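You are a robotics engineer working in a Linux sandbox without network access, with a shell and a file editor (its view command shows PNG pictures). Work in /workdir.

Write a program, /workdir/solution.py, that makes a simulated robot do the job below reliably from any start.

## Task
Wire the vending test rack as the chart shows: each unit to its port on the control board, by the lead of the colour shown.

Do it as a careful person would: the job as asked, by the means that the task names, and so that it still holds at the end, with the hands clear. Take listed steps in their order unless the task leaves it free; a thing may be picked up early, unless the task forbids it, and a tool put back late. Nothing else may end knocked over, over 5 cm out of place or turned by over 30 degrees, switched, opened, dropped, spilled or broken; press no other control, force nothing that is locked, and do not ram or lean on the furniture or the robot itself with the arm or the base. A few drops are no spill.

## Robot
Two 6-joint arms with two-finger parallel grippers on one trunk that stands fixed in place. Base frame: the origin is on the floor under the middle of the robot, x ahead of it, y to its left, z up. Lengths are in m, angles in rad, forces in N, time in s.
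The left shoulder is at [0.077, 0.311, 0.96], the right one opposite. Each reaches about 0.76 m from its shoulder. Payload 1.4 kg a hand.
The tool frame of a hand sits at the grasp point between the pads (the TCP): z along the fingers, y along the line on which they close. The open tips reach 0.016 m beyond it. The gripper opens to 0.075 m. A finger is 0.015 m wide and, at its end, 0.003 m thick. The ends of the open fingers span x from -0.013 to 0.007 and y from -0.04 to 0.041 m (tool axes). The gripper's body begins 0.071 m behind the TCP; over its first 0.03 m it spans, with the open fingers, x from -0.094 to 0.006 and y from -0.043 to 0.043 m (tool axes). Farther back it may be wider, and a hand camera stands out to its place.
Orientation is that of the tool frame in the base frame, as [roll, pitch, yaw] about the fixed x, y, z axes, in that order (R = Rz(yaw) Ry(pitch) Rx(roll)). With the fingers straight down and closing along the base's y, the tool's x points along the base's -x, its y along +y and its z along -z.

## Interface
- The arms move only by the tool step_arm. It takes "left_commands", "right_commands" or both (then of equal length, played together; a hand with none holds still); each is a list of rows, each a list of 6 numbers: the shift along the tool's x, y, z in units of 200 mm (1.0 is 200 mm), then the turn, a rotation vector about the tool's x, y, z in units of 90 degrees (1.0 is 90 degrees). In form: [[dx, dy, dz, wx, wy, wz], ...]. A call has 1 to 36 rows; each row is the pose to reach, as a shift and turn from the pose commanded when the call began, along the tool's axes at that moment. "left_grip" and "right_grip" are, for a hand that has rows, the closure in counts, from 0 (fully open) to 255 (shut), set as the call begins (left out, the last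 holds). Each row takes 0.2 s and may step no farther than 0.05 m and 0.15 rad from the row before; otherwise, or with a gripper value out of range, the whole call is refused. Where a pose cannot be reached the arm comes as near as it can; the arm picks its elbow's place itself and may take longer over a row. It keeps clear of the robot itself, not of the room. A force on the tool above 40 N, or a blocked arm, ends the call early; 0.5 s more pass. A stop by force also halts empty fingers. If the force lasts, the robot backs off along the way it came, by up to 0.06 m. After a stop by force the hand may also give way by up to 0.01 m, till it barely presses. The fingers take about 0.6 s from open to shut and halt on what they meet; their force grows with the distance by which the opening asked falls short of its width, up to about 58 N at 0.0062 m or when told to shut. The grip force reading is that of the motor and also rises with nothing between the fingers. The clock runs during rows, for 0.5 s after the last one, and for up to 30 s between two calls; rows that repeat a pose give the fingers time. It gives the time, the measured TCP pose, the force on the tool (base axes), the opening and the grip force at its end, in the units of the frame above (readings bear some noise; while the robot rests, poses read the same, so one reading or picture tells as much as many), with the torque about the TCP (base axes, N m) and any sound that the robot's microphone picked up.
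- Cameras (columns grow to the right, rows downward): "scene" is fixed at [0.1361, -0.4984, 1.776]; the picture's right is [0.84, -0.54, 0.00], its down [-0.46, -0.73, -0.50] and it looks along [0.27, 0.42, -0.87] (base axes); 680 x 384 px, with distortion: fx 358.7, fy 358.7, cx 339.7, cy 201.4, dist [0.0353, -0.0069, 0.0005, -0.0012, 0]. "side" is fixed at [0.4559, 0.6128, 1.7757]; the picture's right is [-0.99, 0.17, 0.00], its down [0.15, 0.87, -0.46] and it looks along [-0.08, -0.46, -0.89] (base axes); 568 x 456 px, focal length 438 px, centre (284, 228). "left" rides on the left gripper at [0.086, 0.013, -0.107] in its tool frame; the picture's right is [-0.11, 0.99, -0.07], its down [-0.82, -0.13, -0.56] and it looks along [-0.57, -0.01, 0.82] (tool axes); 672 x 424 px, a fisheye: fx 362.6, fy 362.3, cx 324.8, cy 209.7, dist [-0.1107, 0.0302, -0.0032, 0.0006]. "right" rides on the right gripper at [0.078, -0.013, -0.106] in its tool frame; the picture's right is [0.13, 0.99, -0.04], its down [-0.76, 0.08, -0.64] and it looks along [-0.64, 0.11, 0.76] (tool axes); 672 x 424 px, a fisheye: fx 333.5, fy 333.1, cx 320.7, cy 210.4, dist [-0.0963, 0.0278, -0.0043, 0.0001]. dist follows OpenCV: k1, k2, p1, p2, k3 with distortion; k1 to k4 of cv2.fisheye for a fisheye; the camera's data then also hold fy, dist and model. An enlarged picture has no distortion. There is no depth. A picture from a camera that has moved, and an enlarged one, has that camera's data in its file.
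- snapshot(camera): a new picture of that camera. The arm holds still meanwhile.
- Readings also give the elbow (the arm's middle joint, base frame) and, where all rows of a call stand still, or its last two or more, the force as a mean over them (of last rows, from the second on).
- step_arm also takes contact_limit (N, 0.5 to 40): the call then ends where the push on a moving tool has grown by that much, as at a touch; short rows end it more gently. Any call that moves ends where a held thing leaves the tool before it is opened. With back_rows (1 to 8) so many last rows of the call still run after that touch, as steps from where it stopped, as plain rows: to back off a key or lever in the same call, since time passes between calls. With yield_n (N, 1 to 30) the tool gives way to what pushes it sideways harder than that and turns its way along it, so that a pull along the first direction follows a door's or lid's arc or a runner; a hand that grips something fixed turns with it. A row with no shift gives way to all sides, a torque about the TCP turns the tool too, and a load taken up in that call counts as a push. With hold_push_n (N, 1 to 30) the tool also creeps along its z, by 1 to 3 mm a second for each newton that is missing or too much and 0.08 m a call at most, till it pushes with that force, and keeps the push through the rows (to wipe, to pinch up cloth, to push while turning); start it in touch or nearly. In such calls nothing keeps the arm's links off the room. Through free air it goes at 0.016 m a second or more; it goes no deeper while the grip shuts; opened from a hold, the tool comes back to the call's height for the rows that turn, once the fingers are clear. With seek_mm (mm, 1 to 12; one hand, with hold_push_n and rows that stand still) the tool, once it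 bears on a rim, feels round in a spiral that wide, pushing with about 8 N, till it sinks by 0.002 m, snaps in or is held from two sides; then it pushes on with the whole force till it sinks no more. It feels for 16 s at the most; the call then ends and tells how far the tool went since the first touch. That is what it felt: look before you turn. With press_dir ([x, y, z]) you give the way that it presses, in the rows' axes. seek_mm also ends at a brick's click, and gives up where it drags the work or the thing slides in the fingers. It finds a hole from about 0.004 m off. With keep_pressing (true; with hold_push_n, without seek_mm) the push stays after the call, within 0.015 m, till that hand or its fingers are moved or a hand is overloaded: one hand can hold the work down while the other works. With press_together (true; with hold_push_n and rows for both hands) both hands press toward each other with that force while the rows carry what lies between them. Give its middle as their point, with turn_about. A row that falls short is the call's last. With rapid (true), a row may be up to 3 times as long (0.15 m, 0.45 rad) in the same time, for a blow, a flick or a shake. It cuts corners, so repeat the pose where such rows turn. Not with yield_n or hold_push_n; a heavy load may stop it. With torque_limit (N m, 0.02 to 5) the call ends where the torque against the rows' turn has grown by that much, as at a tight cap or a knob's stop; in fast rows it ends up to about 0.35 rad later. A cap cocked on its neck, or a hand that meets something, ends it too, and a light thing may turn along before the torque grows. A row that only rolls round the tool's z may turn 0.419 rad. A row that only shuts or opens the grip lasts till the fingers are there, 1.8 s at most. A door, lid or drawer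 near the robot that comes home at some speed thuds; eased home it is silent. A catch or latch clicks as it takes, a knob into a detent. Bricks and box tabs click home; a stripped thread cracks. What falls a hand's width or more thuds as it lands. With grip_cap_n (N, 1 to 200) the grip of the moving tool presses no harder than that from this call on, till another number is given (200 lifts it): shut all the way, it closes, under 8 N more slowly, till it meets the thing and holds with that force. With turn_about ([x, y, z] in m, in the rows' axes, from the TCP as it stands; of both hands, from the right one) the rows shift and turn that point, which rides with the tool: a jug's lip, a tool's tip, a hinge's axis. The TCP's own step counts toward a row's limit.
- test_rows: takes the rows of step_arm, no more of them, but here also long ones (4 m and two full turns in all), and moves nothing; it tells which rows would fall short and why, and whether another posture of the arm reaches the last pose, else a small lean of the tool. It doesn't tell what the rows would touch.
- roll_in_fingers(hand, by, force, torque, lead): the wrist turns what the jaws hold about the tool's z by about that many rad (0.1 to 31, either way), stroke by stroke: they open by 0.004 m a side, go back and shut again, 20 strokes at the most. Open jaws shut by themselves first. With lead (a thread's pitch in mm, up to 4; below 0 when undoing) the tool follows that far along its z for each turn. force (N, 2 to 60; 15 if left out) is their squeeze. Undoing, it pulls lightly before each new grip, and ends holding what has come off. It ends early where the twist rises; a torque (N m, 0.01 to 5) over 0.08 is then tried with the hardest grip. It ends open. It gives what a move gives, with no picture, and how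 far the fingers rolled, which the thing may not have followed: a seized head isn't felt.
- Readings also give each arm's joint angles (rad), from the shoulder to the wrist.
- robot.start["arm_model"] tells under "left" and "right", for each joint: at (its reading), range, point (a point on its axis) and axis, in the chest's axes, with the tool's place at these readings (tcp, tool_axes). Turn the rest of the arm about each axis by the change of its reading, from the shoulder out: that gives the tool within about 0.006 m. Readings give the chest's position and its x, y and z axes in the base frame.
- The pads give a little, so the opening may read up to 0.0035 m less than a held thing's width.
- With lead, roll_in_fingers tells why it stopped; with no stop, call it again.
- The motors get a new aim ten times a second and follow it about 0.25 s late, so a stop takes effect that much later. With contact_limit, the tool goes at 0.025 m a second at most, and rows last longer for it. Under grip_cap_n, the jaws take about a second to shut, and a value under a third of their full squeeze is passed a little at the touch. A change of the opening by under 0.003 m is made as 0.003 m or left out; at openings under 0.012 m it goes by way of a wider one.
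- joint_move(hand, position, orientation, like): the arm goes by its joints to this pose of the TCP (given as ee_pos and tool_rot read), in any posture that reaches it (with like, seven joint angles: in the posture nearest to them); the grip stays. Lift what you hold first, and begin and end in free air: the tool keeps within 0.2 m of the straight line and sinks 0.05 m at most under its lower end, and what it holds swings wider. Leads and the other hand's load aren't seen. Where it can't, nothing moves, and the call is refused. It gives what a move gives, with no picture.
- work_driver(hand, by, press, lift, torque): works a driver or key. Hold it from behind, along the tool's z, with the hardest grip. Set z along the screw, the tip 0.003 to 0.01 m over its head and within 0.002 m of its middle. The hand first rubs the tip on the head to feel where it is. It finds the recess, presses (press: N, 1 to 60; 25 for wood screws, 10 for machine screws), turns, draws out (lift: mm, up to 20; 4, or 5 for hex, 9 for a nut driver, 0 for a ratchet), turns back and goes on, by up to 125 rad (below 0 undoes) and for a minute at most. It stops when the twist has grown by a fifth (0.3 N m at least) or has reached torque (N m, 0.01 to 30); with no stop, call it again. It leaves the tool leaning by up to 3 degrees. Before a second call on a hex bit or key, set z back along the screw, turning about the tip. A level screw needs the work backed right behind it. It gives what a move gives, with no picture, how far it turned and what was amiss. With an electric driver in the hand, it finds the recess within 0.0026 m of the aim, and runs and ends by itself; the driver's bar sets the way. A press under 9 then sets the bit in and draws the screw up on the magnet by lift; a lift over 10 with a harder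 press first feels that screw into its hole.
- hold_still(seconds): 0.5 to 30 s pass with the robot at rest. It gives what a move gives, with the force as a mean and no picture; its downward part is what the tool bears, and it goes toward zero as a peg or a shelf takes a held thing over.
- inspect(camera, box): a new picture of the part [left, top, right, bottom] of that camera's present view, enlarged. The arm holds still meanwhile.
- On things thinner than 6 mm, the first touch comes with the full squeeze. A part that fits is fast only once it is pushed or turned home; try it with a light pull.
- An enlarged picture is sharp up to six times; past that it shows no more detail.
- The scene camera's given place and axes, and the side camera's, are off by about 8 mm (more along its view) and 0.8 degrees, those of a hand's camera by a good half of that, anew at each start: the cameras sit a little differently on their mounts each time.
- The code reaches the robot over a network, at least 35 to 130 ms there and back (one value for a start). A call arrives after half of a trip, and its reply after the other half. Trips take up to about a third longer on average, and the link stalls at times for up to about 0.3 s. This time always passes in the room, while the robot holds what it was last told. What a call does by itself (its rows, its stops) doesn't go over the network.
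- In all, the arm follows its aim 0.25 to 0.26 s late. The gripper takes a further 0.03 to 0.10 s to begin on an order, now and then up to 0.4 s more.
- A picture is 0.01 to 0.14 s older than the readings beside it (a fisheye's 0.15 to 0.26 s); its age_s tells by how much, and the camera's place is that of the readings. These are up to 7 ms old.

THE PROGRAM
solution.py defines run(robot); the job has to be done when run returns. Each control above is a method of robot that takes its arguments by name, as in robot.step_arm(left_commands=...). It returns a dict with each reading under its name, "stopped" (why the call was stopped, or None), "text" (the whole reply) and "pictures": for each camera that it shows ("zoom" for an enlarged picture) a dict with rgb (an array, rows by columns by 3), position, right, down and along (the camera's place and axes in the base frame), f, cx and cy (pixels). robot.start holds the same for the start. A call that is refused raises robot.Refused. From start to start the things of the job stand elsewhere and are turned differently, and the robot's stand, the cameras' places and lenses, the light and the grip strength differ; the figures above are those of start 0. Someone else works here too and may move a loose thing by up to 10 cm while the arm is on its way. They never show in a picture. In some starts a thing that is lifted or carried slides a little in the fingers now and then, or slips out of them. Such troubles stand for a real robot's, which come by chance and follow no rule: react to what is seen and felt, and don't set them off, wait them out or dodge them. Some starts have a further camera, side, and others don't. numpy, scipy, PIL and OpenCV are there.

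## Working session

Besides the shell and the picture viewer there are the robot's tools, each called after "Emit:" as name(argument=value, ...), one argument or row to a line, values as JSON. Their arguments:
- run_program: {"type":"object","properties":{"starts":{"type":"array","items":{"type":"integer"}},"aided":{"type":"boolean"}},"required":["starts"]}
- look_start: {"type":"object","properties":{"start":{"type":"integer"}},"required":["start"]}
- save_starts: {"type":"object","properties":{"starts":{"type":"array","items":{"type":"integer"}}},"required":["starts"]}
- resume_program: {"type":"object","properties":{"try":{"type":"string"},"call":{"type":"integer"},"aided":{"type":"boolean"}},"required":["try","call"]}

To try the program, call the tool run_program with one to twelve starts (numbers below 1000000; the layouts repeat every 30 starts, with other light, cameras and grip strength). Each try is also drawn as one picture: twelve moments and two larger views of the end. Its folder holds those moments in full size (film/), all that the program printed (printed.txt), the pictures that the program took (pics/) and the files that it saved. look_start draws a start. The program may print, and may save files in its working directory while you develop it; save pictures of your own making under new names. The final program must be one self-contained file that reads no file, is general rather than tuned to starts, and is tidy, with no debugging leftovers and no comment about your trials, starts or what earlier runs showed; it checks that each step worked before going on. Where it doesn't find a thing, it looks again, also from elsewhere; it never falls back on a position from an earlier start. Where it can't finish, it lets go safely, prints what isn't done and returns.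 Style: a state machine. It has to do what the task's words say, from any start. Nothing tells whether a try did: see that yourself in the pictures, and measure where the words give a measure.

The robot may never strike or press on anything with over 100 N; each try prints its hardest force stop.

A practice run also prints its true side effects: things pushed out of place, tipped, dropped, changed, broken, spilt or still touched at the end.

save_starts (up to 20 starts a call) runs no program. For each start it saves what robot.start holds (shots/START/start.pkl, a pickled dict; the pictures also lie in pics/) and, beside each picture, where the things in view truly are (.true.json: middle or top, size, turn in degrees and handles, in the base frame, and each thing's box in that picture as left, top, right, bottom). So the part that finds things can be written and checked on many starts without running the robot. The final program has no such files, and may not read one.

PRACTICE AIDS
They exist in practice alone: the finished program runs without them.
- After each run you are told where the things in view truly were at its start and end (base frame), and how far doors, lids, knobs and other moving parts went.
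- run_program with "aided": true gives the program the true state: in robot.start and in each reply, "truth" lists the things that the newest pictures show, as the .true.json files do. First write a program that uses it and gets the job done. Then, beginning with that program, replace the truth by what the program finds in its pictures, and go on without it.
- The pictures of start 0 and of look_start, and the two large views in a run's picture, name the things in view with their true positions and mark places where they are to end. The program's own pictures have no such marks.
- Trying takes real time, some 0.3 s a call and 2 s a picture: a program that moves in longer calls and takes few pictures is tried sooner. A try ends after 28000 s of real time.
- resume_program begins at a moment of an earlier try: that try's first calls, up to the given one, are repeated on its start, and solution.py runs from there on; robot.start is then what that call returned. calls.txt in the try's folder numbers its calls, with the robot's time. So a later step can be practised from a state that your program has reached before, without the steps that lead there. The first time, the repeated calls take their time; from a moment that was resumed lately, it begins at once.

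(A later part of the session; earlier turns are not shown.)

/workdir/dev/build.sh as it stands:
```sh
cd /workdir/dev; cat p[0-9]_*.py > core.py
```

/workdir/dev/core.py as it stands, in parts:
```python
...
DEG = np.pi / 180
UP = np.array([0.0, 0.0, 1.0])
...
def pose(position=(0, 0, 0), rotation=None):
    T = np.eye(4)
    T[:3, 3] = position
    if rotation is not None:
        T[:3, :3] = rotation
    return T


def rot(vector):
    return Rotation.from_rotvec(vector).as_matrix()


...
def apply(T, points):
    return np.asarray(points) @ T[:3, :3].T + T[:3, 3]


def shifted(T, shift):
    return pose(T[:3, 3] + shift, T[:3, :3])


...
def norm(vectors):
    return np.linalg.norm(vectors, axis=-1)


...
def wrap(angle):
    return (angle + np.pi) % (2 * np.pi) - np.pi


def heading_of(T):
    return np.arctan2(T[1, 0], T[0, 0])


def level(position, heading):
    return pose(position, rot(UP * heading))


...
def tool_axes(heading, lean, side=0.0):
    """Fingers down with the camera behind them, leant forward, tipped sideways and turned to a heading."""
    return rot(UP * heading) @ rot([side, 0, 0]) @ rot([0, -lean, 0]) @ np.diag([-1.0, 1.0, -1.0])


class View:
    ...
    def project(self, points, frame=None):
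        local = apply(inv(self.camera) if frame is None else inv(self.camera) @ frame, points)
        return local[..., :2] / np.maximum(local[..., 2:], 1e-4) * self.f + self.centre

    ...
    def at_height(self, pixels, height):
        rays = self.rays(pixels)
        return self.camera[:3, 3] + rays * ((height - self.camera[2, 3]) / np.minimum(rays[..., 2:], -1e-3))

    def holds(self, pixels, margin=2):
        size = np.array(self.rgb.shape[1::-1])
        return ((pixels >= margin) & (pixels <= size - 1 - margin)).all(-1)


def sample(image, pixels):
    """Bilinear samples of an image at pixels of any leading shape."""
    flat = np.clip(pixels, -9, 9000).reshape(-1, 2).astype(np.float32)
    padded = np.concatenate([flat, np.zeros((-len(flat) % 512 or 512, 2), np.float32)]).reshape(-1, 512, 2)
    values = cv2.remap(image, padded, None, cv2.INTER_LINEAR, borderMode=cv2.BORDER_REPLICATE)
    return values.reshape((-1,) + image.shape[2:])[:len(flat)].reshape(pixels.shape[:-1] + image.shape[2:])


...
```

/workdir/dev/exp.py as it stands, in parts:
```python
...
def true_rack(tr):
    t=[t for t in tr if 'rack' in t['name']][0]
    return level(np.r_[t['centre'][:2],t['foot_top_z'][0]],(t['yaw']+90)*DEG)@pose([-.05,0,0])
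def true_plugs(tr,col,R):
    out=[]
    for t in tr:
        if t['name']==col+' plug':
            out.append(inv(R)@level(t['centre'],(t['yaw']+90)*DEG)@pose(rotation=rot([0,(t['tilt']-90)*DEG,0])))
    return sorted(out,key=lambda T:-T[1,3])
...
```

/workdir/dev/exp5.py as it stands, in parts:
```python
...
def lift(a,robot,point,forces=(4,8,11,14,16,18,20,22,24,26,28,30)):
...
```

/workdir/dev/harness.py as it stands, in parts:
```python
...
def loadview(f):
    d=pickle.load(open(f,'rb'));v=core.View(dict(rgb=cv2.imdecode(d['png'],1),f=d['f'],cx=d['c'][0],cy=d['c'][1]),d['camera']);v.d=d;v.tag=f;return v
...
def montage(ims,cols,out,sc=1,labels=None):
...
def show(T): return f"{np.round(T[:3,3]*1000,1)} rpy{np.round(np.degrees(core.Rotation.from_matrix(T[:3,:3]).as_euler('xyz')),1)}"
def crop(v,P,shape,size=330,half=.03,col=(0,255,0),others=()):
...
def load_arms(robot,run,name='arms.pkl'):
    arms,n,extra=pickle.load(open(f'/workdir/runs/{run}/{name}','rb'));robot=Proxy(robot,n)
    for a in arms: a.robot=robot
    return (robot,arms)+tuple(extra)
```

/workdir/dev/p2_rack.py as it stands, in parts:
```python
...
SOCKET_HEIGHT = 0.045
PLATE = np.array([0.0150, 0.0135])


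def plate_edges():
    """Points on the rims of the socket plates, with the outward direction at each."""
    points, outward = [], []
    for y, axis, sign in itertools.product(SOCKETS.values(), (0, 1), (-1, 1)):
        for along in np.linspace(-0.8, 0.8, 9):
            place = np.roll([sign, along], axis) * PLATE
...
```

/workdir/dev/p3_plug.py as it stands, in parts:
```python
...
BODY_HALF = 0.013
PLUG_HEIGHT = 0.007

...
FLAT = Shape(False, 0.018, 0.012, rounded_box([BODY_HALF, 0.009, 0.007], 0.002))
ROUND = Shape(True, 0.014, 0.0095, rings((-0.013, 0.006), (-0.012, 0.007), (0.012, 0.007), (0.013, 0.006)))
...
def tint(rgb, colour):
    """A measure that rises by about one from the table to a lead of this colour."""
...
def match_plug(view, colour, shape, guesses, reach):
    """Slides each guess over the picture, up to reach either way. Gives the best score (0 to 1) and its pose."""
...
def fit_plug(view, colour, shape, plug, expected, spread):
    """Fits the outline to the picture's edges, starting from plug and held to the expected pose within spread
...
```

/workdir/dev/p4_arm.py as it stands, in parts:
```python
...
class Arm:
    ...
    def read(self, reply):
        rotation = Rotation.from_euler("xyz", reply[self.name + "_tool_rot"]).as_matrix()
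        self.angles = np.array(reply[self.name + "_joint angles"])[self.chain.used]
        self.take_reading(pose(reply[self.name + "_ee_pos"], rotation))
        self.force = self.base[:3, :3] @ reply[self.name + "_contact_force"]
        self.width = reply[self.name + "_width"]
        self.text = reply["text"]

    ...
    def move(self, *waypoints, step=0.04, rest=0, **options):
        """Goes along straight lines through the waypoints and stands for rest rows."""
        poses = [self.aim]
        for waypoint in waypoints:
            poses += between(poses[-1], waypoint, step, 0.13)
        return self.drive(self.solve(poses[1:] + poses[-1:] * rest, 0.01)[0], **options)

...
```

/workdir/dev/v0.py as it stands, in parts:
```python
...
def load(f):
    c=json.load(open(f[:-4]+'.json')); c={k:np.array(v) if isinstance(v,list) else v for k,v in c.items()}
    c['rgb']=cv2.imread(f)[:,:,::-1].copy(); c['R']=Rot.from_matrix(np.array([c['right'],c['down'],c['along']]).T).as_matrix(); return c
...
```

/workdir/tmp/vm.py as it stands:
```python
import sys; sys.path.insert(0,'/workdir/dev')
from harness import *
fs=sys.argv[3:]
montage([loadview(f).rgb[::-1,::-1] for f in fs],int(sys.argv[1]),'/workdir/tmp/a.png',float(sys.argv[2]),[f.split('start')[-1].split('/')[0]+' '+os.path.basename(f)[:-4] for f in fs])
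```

```bash
cd /workdir && for d in runs/020*; do echo $d; cat $d/out.txt | sed 's/rpy//g;s/  */ /g'; done; python tmp/vm.py 3 0.75 $(ls runs/019_start8/v/*_run.pkl) $(ls runs/020_start6/v/*_run.pkl) $(ls runs/020_start6/v/*_lift.pkl | tail -1)
```

```text
runs/020_start6
[ 44.4 -279.3 105.2] [ 179.9 15.3 -180. ] [ 0. -0.498 1.2008]
[ 42.1 -280.1 106.5] [ 179.9 14.8 -180. ] [-4.7017 -0.0281 0.6879] 0.0358
4 None [ 42.5 -280.7 107.7] [ 179.9 15. -179.9] [-0.3 0.4 -3.6] [0.579, 0.03, 0.797] None 0.0358 ('[-1.5 -1.6 -0.1] [-0.2 0.1 -0.1]', array([-0.002 , -0.2816, 0.0009])) 0.017
8 None [ 43. -280.8 108.6] [ 179.9 14.9 -179.9] [ 1.2 1.1 -8.9] [0.579, 0.03, 0.797] None 0.0358 ('[-0.7 -1.8 0.6] [-0.2 0. -0.1]', array([-0.0013, -0.2818, 0.0017])) 0.034
11 None [ 43. -280.4 109. ] [ 179.8 15.1 -179.9] [ 1. -0.4 -9.3] [0.579, 0.03, 0.797] None 0.0358 ('[-0.5 -1.3 1.4] [-0.1 -0.1 -0.1]', array([-0.001 , -0.2813, 0.0021])) 0.048
14 None [ 43.2 -280.2 109.6] [ 179.9 15.2 -179.9] [-15.2 -0.6 -13.4] [0.579, 0.03, 0.797] None 0.0358 ('[-0.3 -1.2 1.5] [-0.2 -0.1 -0.1]', array([-0.0008, -0.2812, 0.0026])) 0.061
16 None [ 43.5 -280.3 110.1] [ 179.8 15.4 -180. ] [ -0.6 0.7 -14.2] [0.579, 0.03, 0.797] None 0.0358 ('[ 0.3 -1.2 2.1] [-0.2 -0.3 -0.1]', array([-0.0002, -0.2812, 0.003 ])) 0.07
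18 None [ 43.6 -280. 111.1] [ 179.9 15.4 -179.9] [ 3.2 0.2 -15.6] [0.579, 0.03, 0.797] None 0.0358 ('[ 0.4 -1.1 2.6] [-0.3 -0.3 -0.1]', array([-0.0001, -0.2811, 0.0041])) 0.078
20 None [ 43.8 -280.4 112. ] [ 179.8 15.6 -180. ] [ 22.6 3.2 -16.6] [0.579, 0.03, 0.797] None 0.0358 ('[ 1.3 -1.2 3.8] [-0.2 -0.5 -0.2]', array([ 0.0005, -0.2812, 0.0047])) 0.086
22 None [ 43.8 -280.3 111.7] [ 179.9 15.8 -180. ] [ -0.6 -0.2 -21.1] [0.579, 0.03, 0.797] None 0.0358 ('[ 1. -1.3 3.5] [-0.2 -0.4 -0.1]', array([ 0.0004, -0.2813, 0.0044])) 0.096
24 None [ 44.1 -279.7 113.3] [ 179.9 16. -179.9] [ 1.5 0.6 -23.1] [0.579, 0.03, 0.798] None 0.0358 ('[ 1.1 -1. 4.3] [-0.4 -0.5 -0.1]', array([ 0.0008, -0.281 , 0.006 ])) 0.104
26 None [ 44.7 -279.6 112.2] [-180. 16.1 -179.8] [-12.4 -0.1 -23.7] [0.579, 0.03, 0.797] None 0.0358 ('[ 1.6 -0.7 3.5] [-0.3 -0.5 -0. ]', array([ 0.0015, -0.2807, 0.0048])) 0.114
28 None [ 44.9 -279.5 113.2] [-180. 16.2 -179.8] [ 10.7 2.7 -20.8] [0.579, 0.03, 0.797] None 0.0358 ('[ 1.9 -0.6 4.6] [-0.2 -0.6 -0. ]', array([ 0.0019, -0.2806, 0.0056])) 0.123
30 None [ 45.2 -279.6 113.7] [-180. 16.2 -179.8] [-11.8 -1.8 -26.3] [0.579, 0.03, 0.798] None 0.0358 ('[ 2.2 -0.7 4.8] [-0.2 -0.6 0. ]', array([ 0.0022, -0.2807, 0.006 ])) 0.132
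[ 44. -207.6 124.6] [-179.8 14.4 179.9]
[ 46.1 -210.2 104.9] [-179.9 15.1 179.9] [ 4.0971 -0.2716 1.811 ]
[ 46.4 -208.5 104.2] [179.4 15.1 179.9] [-0.7011 -0.2029 0.8985] 0.07
saved at call 52
4 None [ 46.7 -208.5 105.3] [179.4 15.5 179.9] [ 5.9 2.6 -1.4] [0.579, 0.03, 0.797] None 0.07 ('[-0.9 -1.4 0.3] [-0.2 0.1 -0. ]', array([-0.0011, -0.2814, 0.0012])) 0.018
8 None [ 47.1 -208.4 106.4] [179.4 15.5 179.9] [-4.5 -1.4 -9.2] [0.579, 0.03, 0.797] None 0.07 ('[-0.2 -1.3 1.3] [-0.2 0. -0.1]', array([-0.0005, -0.2813, 0.0022])) 0.035
11 None [ 47.7 -208.5 107.8] [179.4 15.5 179.9] [20.8 6.3 -8.3] [0.579, 0.03, 0.797] None 0.07 ('[ 0.9 -1.3 2.8] [-0.1 -0.2 -0.1]', array([ 0.0005, -0.2813, 0.0032])) 0.048
14 None [ 47.6 -208.5 107.4] [179.5 15.4 179.9] [ -0.7 -0. -13.8] [0.579, 0.03, 0.797] None 0.07 ('[ 0.7 -1.2 2.5] [-0.1 -0.1 -0.1]', array([ 0.0002, -0.2812, 0.0029])) 0.063
16 None [ 47.6 -208.4 107.6] [179.5 15.9 179.8] [ -4.6 -0.8 -15.5] [0.579, 0.03, 0.797] None 0.07 ('[ 1. -1.1 2.6] [-0.1 -0.2 -0.1]', array([ 0.0003, -0.2811, 0.0031])) 0.072
18 None [ 48. -208.3 108.4] [179.5 15.8 179.8] [ -4.2 -0.5 -18.4] [0.579, 0.03, 0.797] None 0.07 ('[ 1.4 -1. 3.4] [-0. -0.3 -0.1]', array([ 0.0009, -0.281 , 0.0036])) 0.081
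20 None [ 48. -208. 108.9] [179.5 15.9 179.8] [ -2.1 -0.4 -19.7] [0.579, 0.03, 0.797] None 0.07 ('[ 1.5 -0.6 4. ] [-0. -0.3 -0.1]', array([ 0.001 , -0.2806, 0.0041])) 0.09
22 None [ 48.4 -208.2 109.4] [179.6 15.7 179.9] [ -4.1 -0.1 -22.3] [0.579, 0.03, 0.797] None 0.07 ('[ 2.1 -0.9 4.2] [-0.1 -0.4 -0.1]', array([ 0.0015, -0.2809, 0.0046])) 0.099
24 None [ 48.6 -207.9 109.6] [179.5 15.8 179.9] [ 5.7 0.8 -18.7] [0.579, 0.03, 0.797] None 0.07 ('[ 2.2 -0.5 4.5] [-0. -0.5 -0.1]', array([ 0.0018, -0.2805, 0.0046])) 0.109
26 stopped in row 2 (right hand): the force on the tool passed its limit at 40 N (the readings are from after the stop); the commanded pose is now the measured one [ 46.3 -208.1 104.8] [179.7 15.4 180. ] [-3.3 -0.5 -0. ] [0.579, 0.03, 0.797] None 0.07 ('[-1.4 -1.1 -0.3] [-0.2 0.2 -0. ]', array([-0.0016, -0.2811, 0.0006])) 0.0
```

View /workdir/tmp/a.png

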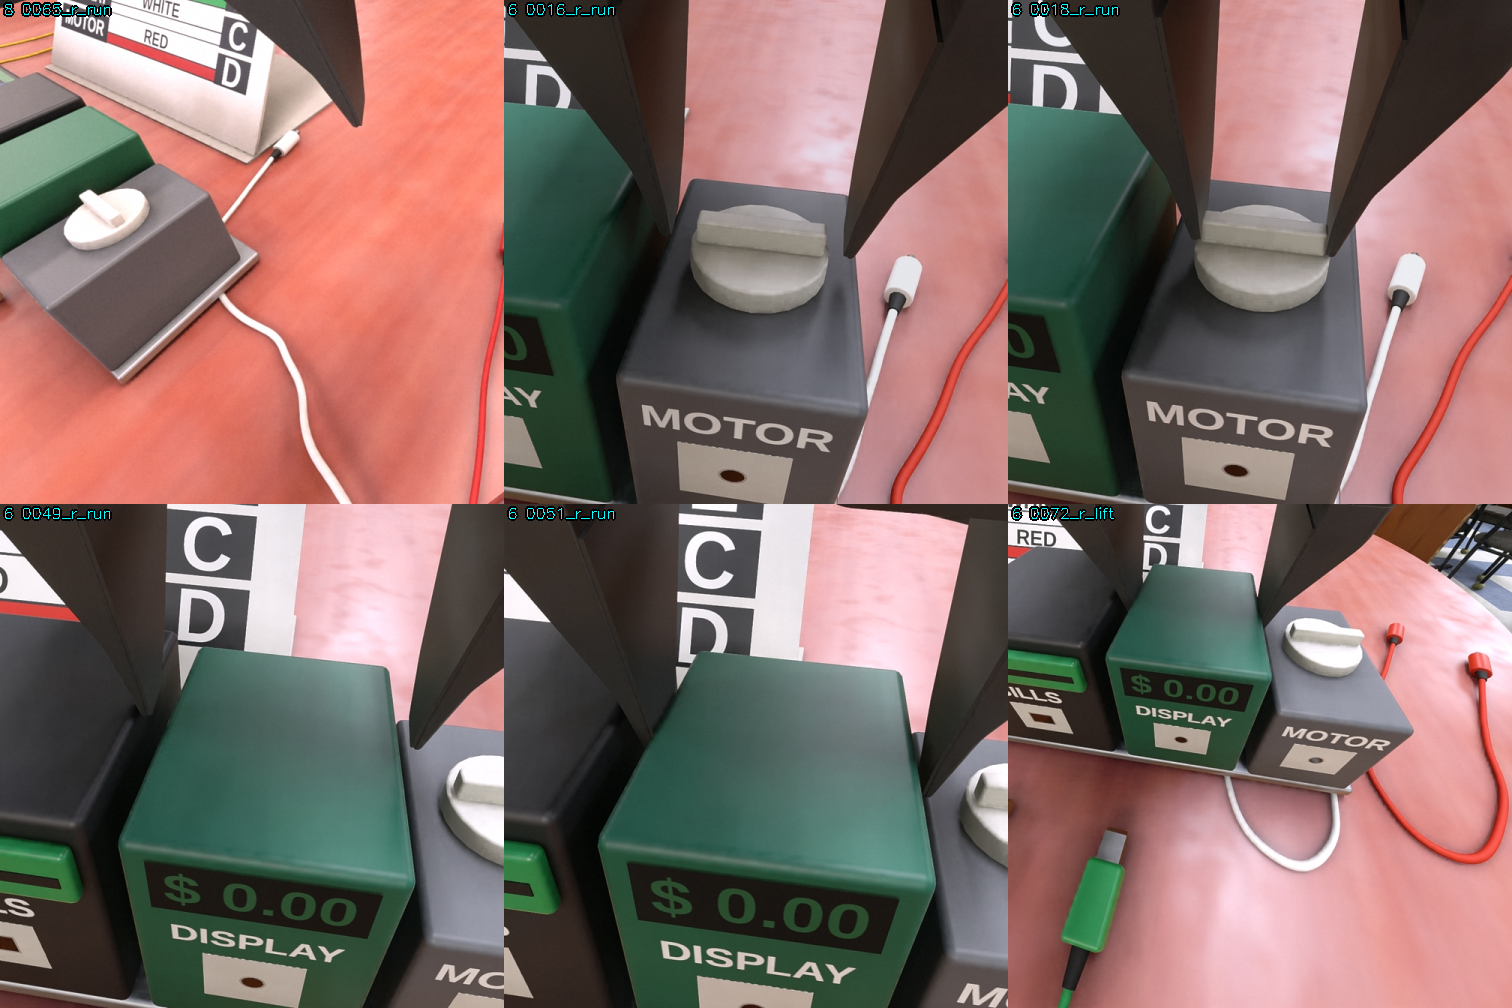

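```bash
cd /workdir
cat > dev/exp6.py <<'E'
from exp5 import *
def run(robot):
    sys.stdout=open('out.txt','w',1)
    robot,arms=load_arms(robot,'018_start6');a=arms[1];robot.rack=dict(centre=0)
    T=pose([.044,-.279,.098],tool_axes(0,15*DEG))
    a.move(T,step=.01,rest=1,width=.05)
    a.move(a.aim,rest=3,width=0);print(show(a.tool),a.force,a.width)
    lift(a,robot,[.044,-.279,.09],(20,28,31,33,35,37,39,41,43,45))
E
cat > solution.py <<'E'
import sys; sys.path.insert(0,'/workdir/dev')
from exp6 import run
E
```

```text
(no output)
```

Emit:
resume_program(
  try="018_start6",
  call=14,
  aided=true,
)

```text
start 6: the program ran to its end; ended at 29 s after 11 calls; force stops 1, the hardest at 40 N; side effects: vr rack is still touched; picture: runs/021_start6/film.png
truly, at the start (base frame, m): yellow lead middle [0.66, 0.441, 0.737]; yellow plug middle [0.768, 0.442, 0.741], turned -109.0 degrees; yellow plug middle [0.745, 0.375, 0.741], turned -109.0 degrees; blue lead middle [0.393, 0.116, 0.737]; blue plug middle [0.471, 0.156, 0.741], turned -86.0 degrees; blue plug middle [0.476, 0.087, 0.741], turned -86.0 degrees; green lead middle [0.388, -0.105, 0.737]; green plug middle [0.472, -0.077, 0.741], turned -94.0 degrees; green plug middle [0.467, -0.147, 0.741], turned -94.0 degrees; white lead middle [0.563, -0.254, 0.737]; white plug middle [0.677, -0.256, 0.742], turned -109.0 degrees; white plug middle [0.653, -0.323, 0.741], turned -109.0 degrees; red lead middle [0.577, -0.366, 0.737]; red plug middle [0.693, -0.399, 0.741], turned -123.0 degrees; red plug middle [0.656, -0.458, 0.741], turned -123.0 degrees
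truly, at the end (base frame, m): yellow lead middle [0.66, 0.441, 0.737]; yellow plug middle [0.768, 0.442, 0.741], turned -109.0 degrees; yellow plug middle [0.745, 0.375, 0.741], turned -109.0 degrees; blue lead middle [0.393, 0.116, 0.737]; blue plug middle [0.471, 0.156, 0.741], turned -86.0 degrees; blue plug middle [0.476, 0.087, 0.741], turned -86.0 degrees; green lead middle [0.388, -0.105, 0.737]; green plug middle [0.472, -0.077, 0.741], turned -94.0 degrees; green plug middle [0.467, -0.147, 0.741], turned -94.0 degrees; white lead middle [0.563, -0.254, 0.737]; white plug middle [0.677, -0.256, 0.742], turned -108.0 degrees; white plug middle [0.653, -0.323, 0.741], turned -110.0 degrees; red lead middle [0.577, -0.366, 0.737]; red plug middle [0.693, -0.399, 0.741], turned -123.0 degrees; red plug middle [0.656, -0.458, 0.741], turned -123.0 degrees; vending test rack middle [0.58, 0.03, 0.797], turned -91.0 degrees
```

```bash
cd /workdir && for d in runs/021*; do echo $d; cat $d/out.txt | sed 's/rpy//g;s/  */ /g'; done
```

```text
runs/021_start6
[ 44.4 -280.1 102.7] [-179.9 15.3 -180. ] [ 3.0957 -0.3765 2.6086] 0.0394
20 None [ 46.3 -279. 107.6] [-179.9 16. -179.9] [ 2.4 -0.2 -19.8] [0.579, 0.03, 0.797] None 0.0394 ('[ 0.7 -0.2 2.8] [-0.2 -0.3 -0. ]', array([ 0.0006, -0.2802, 0.004 ])) 0.087
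28 None [ 47.8 -279.8 114.6] [ 180. 16.3 -180. ] [ -3.2 -1. -24.8] [0.58, 0.031, 0.8] None 0.0394 ('[ 2.9 -1.9 6.8] [-0.8 -0.5 -0.1]', array([ 0.0025, -0.2818, 0.0107])) 0.119
31 None [ 48.4 -278.9 115.8] [-180. 16.5 -179.8] [ 0.8 0.2 -24.9] [0.58, 0.031, 0.8] None 0.0394 ('[ 3. -1.2 7.4] [-0.9 -0.6 0.1]', array([ 0.0034, -0.2812, 0.0117])) 0.132
33 stopped in row 2 (right hand): the force on the tool passed its limit at 40 N (the readings are from after the stop); the commanded pose is now the measured one [ 46.1 -279.1 104.4] [-179.7 15.8 -179.5] [-11.9 -1.1 -4.9] [0.58, 0.03, 0.797] None 0.0394 ('[-0.9 -0.4 0.1] [-0.2 0.1 0.2]', array([-0.0001, -0.2804, 0.001 ])) 0.001
```

View /workdir/tmp/lay.png

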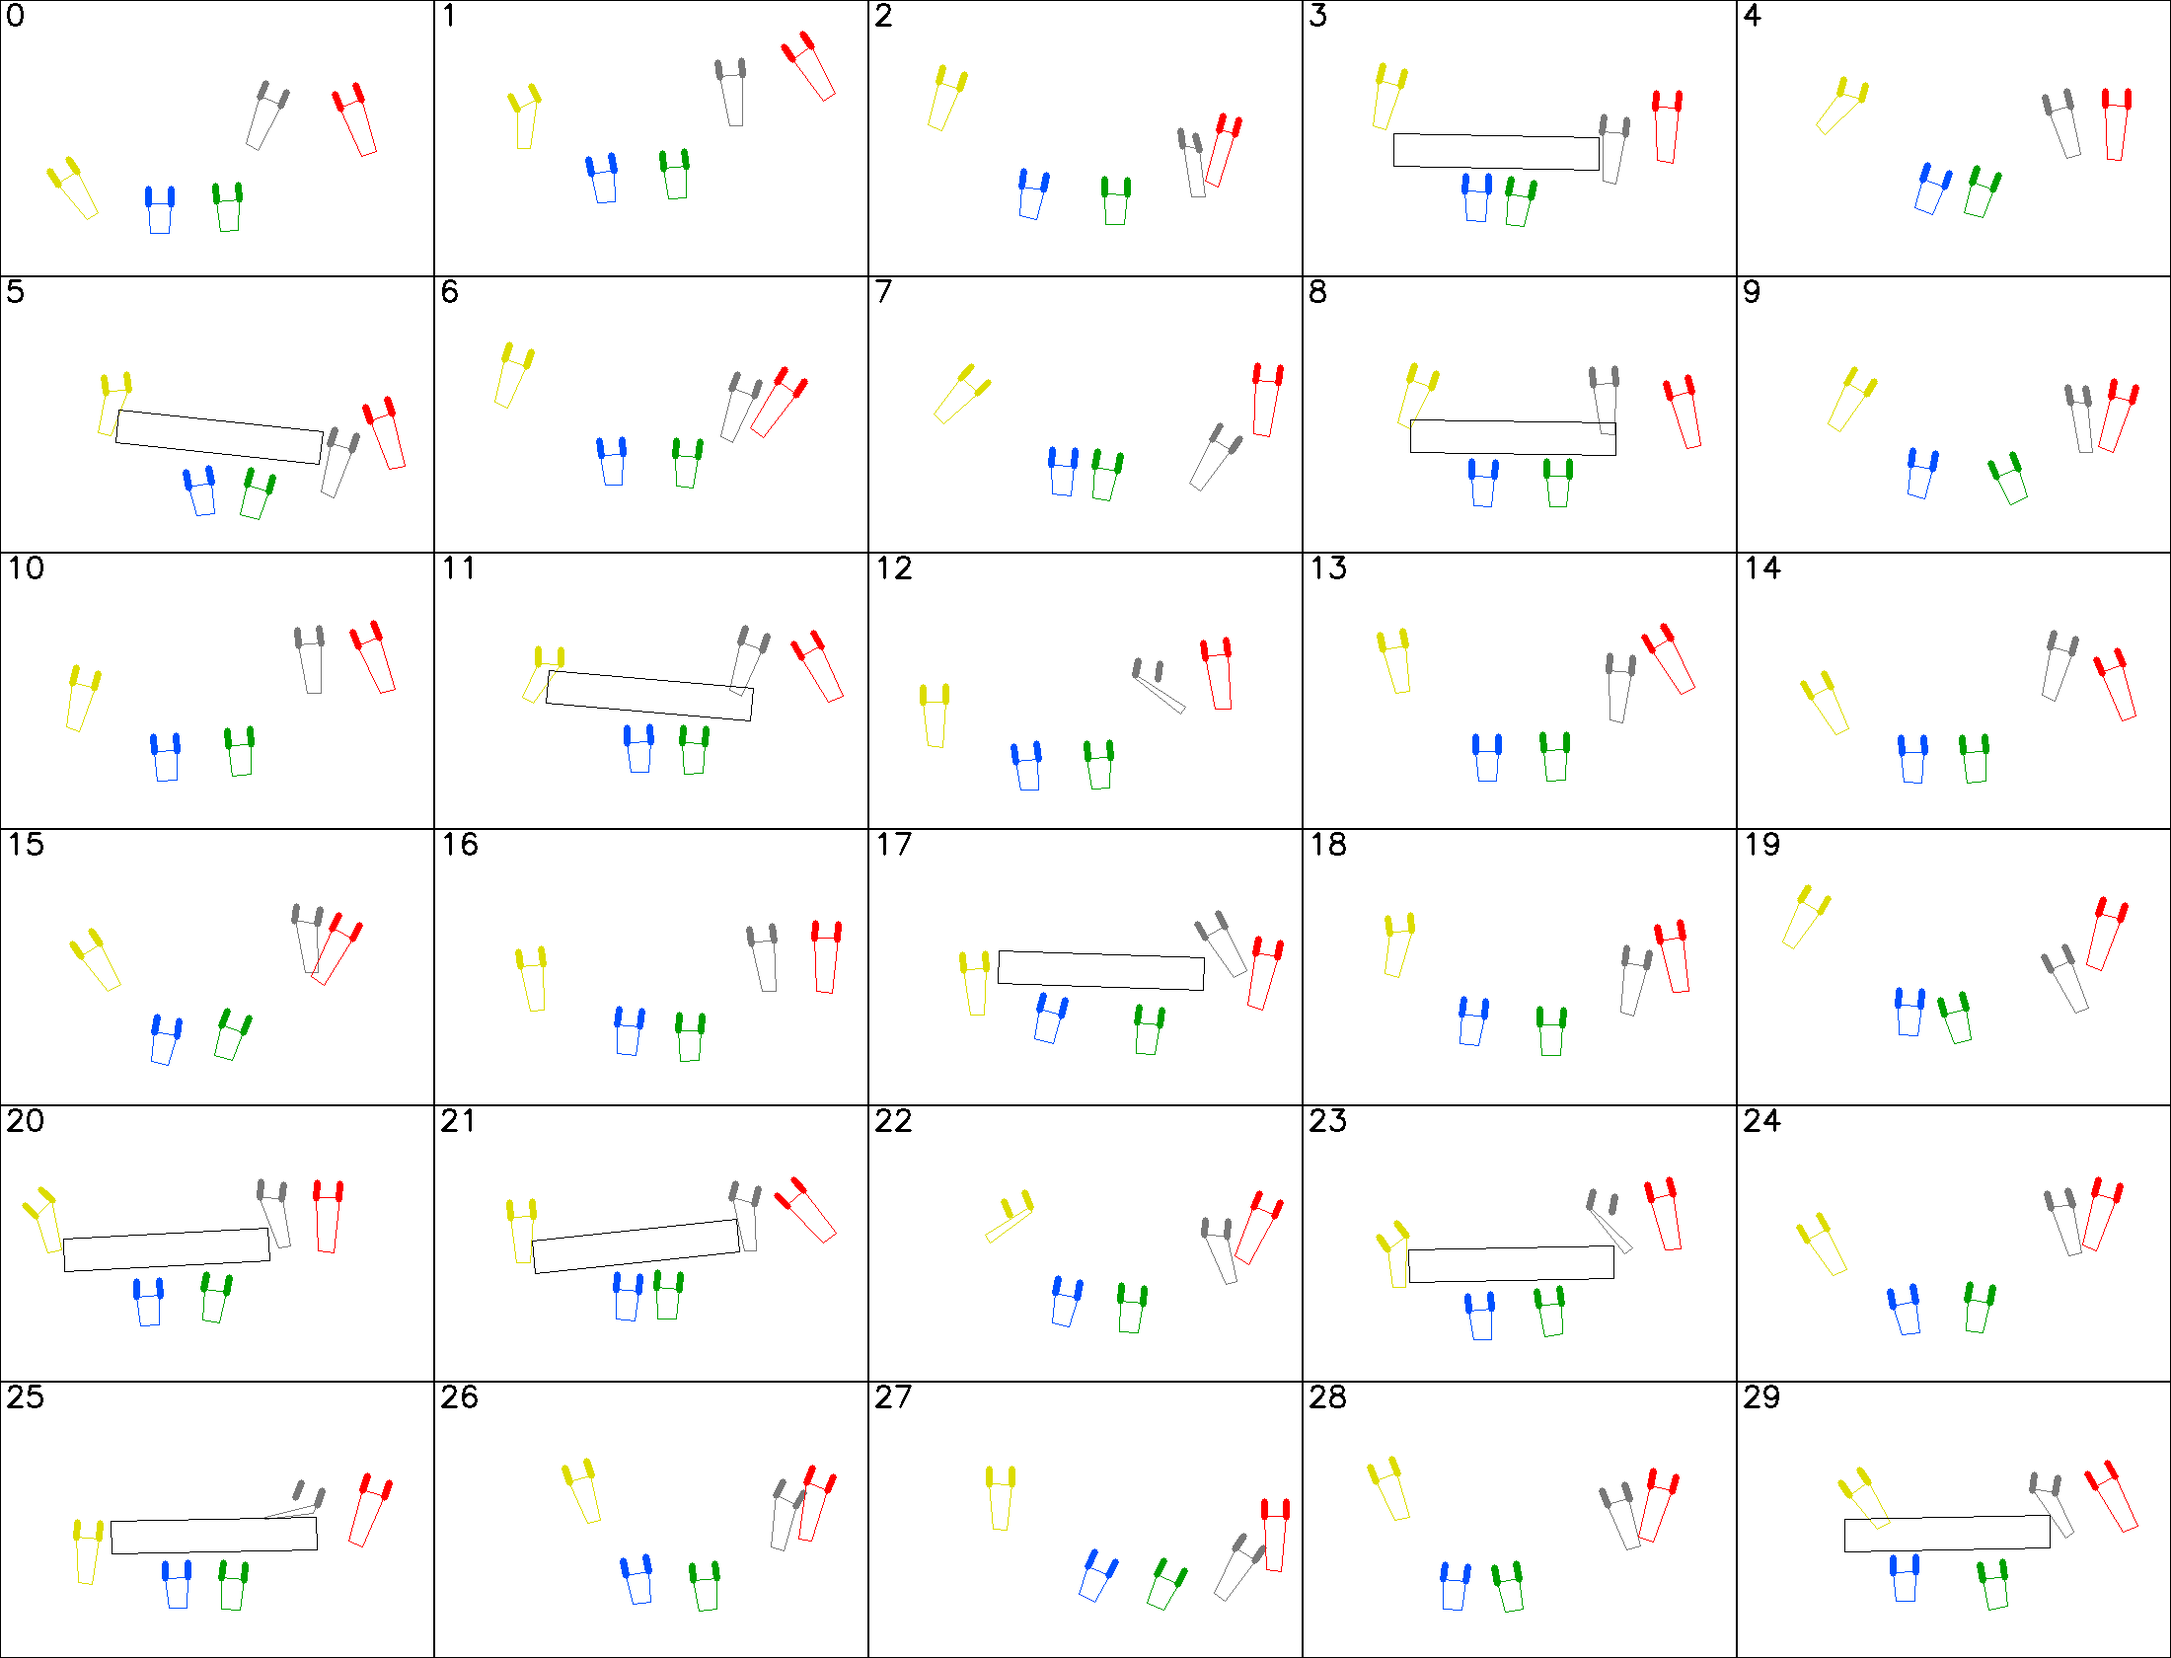

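```bash
cd /workdir
cat >> dev/p3_plug.py <<'E'


def resting_poses(shape, place, headings):
    rolls = (0,) if shape.is_round else (0, np.pi / 2)
    return [level(place, heading) @ pose(rotation=rot([roll, 0, 0])) for heading in headings for roll in rolls]


def lying_plug(view, colour, shape, guesses, reach):
    """The plug that lies near one of these poses, and how sure that is (0 to 1)."""
    score, plug = match_plug(view, colour, shape, guesses, reach)
    if score < 0.3:
        return plug, 0.0
    plug[:3, 3] = view.at_height(view.project(plug[:3, 3]), guesses[0][2, 3])
    plug, support = fit_plug(view, colour, shape, plug, plug, np.r_[0.005, 0.005, 0.005, 0.15, 0.1, 0.3])
    return plug, min(match_plug(view, colour, shape, [plug], 0)[0], support + 0.1)


def find_plugs(view, colour, shape, hidden):
    """The plugs of one colour that lie on the table, the surest first, each with how sure it is."""
    grid = np.moveaxis(np.mgrid[-0.35:0.5:0.002, -0.8:0.8:0.002, 0.009:1:1][..., 0], 0, -1)
    pixels = view.project(grid)
    plan = sample(view.tint(colour, 1.0), pixels)
    blobs = cv2.GaussianBlur(cv2.morphologyEx(plan, cv2.MORPH_TOPHAT, np.ones((23, 23))), (0, 0), 2.5)
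    peaks = (blobs == cv2.dilate(blobs, np.ones((9, 9)))) & (blobs > 0.35) & view.holds(pixels, 8)
    places = grid[peaks][np.argsort(-blobs[peaks])]
    found = [lying_plug(view, colour, shape, resting_poses(shape, place, np.arange(0, 360, 20) * DEG), 0.006)
             for place in places[~hidden(view, places)][:14] - 0.002 * UP]
    return distinct([(plug, sureness) for plug, sureness in found if sureness > SURE])


def distinct(found):
    kept = []
    for plug, sureness in sorted(found, key=lambda item: -item[1]):
        if all(norm(plug[:3, 3] - other[:3, 3]) > 0.018 for other, _ in kept):
            kept.append((plug, sureness))
    return kept


def trace_cable(view, colour, plug):
    """Points along the cable that leaves a lying plug, 5 mm apart, as far as it can be seen."""
    image = view.tint(colour)
    paths = apply(plug, [[[-0.027, 0, 0]]]) * [1, 1, 0] + CABLE_RADIUS * UP
    headings, scores = np.array([heading_of(plug) + np.pi]), np.zeros(1)
    turns = np.arange(-30, 31, 6) * DEG
    best, best_score = paths[0], 0.0
    for _ in range(100):
        tried = (headings[:, None] + turns).ravel()
        ahead = np.stack([np.cos(tried), np.sin(tried), 0 * tried], 1)
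        places = np.repeat(paths[:, -1], len(turns), 0) + 0.005 * ahead
        left, middle, right = (sample(image, view.project(places + side * np.cross(UP, ahead)))
                               for side in (0.005, 0, -0.005))
        ridge = np.clip(middle - np.maximum(left, right), 0, 4) * view.holds(view.project(places))
        totals = (scores[:, None] - 1.5 * turns ** 2).ravel() + np.tanh(1.5 * ridge) + 0.05 * ridge - 0.3
        order = np.argsort(-totals)
        order = order[np.sort(np.unique(np.c_[places / 0.001, tried / 0.1][order].round(), True, axis=0)[1])[:40]]
        paths = np.concatenate([paths[order // len(turns)], places[order, None]], 1)
        headings, scores = tried[order], totals[order]
        if scores[0] > best_score:
            best, best_score = paths[0], scores[0]
        elif scores[0] < best_score - 1.3:
            break
    return best
E
sed -i 's/^PLUG_HEIGHT = 0.007/PLUG_HEIGHT = 0.007\nCABLE_RADIUS = 0.002\nSURE = 0.3/' dev/p3_plug.py
python - <<'E'
s=open('/workdir/dev/p2_rack.py').read()
s=s.replace('''PLATE = np.array([0.0150, 0.0135])
''','''PLATE = np.array([0.0150, 0.0135])
RACK_PARTS = np.array([[[-0.003, -0.315, 0], [0.098, 0.315, 0.012]], [[0, 0.225, 0], [0.088, 0.310, 0.124]],
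                       [[-0.007, 0.232, 0.082], [0, 0.302, 0.118]], [[0, 0.138, 0], [0.088, 0.217, 0.084]],
                       [[0, -0.080, 0], [0.088, 0.131, 0.082]], [[0.02, -0.070, 0], [0.08, 0.210, 0.097]],
                       [[0, -0.164, 0], [0.088, -0.088, 0.110]], [[-0.007, -0.160, 0.083], [0, -0.092, 0.103]],
                       [[0, -0.240, 0], [0.088, -0.172, 0.106]], [[0, -0.307, 0], [0.088, -0.250, 0.083]],
                       [[0.024, -0.299, 0], [0.064, -0.259, 0.098]]])
''')
open('/workdir/dev/p2_rack.py','w').write(s)
E
sh dev/build.sh; cat > tmp/det.py <<'E'
import sys,glob; sys.path.insert(0,'/workdir/dev')
from exp import *
def hidden(v,pl):
    c=v.camera[:3,3];d=(c-pl)[:,None];t=(RACK_PARTS.transpose(1,0,2)[:,None]-pl[:,None])/np.where(abs(d)<1e-9,1e-9,d)
    return (np.maximum(t.min(0).max(-1),0)<t.max(0).min(-1)).any(1)
SH=dict(yellow=FLAT,blue=FLAT,green=FLAT,white=ROUND,red=ROUND)
ims=[];lab=[];tr=[];good=[]
for s in sys.argv[1:]:
    R=None
    for f in sorted(glob.glob(f'/workdir/runs/009_start{s}/v/*.pkl')):
        try:R=true_rack(pickle.load(open(f,'rb'))['truth']);break
        except IndexError:pass
    fs=sorted(glob.glob(f'/workdir/runs/009_start{s}/v/*_run.pkl'))
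    for i,c in ((0,'blue'),(0,'white'),(2,'yellow'),(3,'yellow'),(4,'green'),(6,'white'),(7,'white'),(6,'red'),(7,'red')):
        v=loadview(fs[i]);v.camera=shifted(v.camera,[0,0,.008]);t0=time.time()
        F=find_plugs(v,c,SH[c],hidden);T=true_plugs(v.d['truth'],c,R);used=set()
        im=v.rgb.astype(np.uint8).copy()
        for P,q in F:
            d=[norm((P-t)[:2,3]) for t in T] or [1];k=int(np.argmin(d))
            if d[k]<.025 and abs(wrap(heading_of(P)-heading_of(T[k])))<.3 and (c in('white','red') or abs(P[2,2])>.8):
                used.add(k);good.append((q,c))
                if q<.55: ims.append(crop(v,P,SH[c],150));lab.append(f'{s} {i} {c[0]} {q:.2f}')
                for p in v.project(trace_cable(v,c,P)):cv2.circle(im,(int(p[0]),int(p[1])),3-k,(0,255*k,255),-1)
            elif q>.38: ims.append(crop(v,P,SH[c],150,col=(255,0,255)));lab.append(f'F {s} {i} {c[0]} {q:.2f}')
        for k,t in enumerate(T):
            if k not in used and v.holds(v.project(t[:3,3]),10) and not hidden(v,t[None,:3,3])[0] and i: ims.append(crop(v,t,SH[c],150,col=(0,0,255)));lab.append(f'M {s} {i} {c[0]}')
        if i in(3,7):tr.append(im[::-1,::-1])
for c in SH:print(c,np.round(np.percentile([q for q,k in good if k==c],[0,10,50,90]),2))
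print(time.time()-t0,len(ims))
montage(ims[:72],12,'/workdir/tmp/a.png',1,lab);montage(tr,6,'/workdir/tmp/b.png',.4)
E
python tmp/det.py 0 1 2 4 6 8 9 11 12 14 15 22
```

```text
yellow [0.4  0.49 0.77 0.86]
blue [0.46 0.66 0.74 0.84]
green [0.63 0.73 0.87 0.92]
white [0.6  0.81 0.84 0.89]
red [0.64 0.76 0.84 0.89]
0.26067376136779785 335
```

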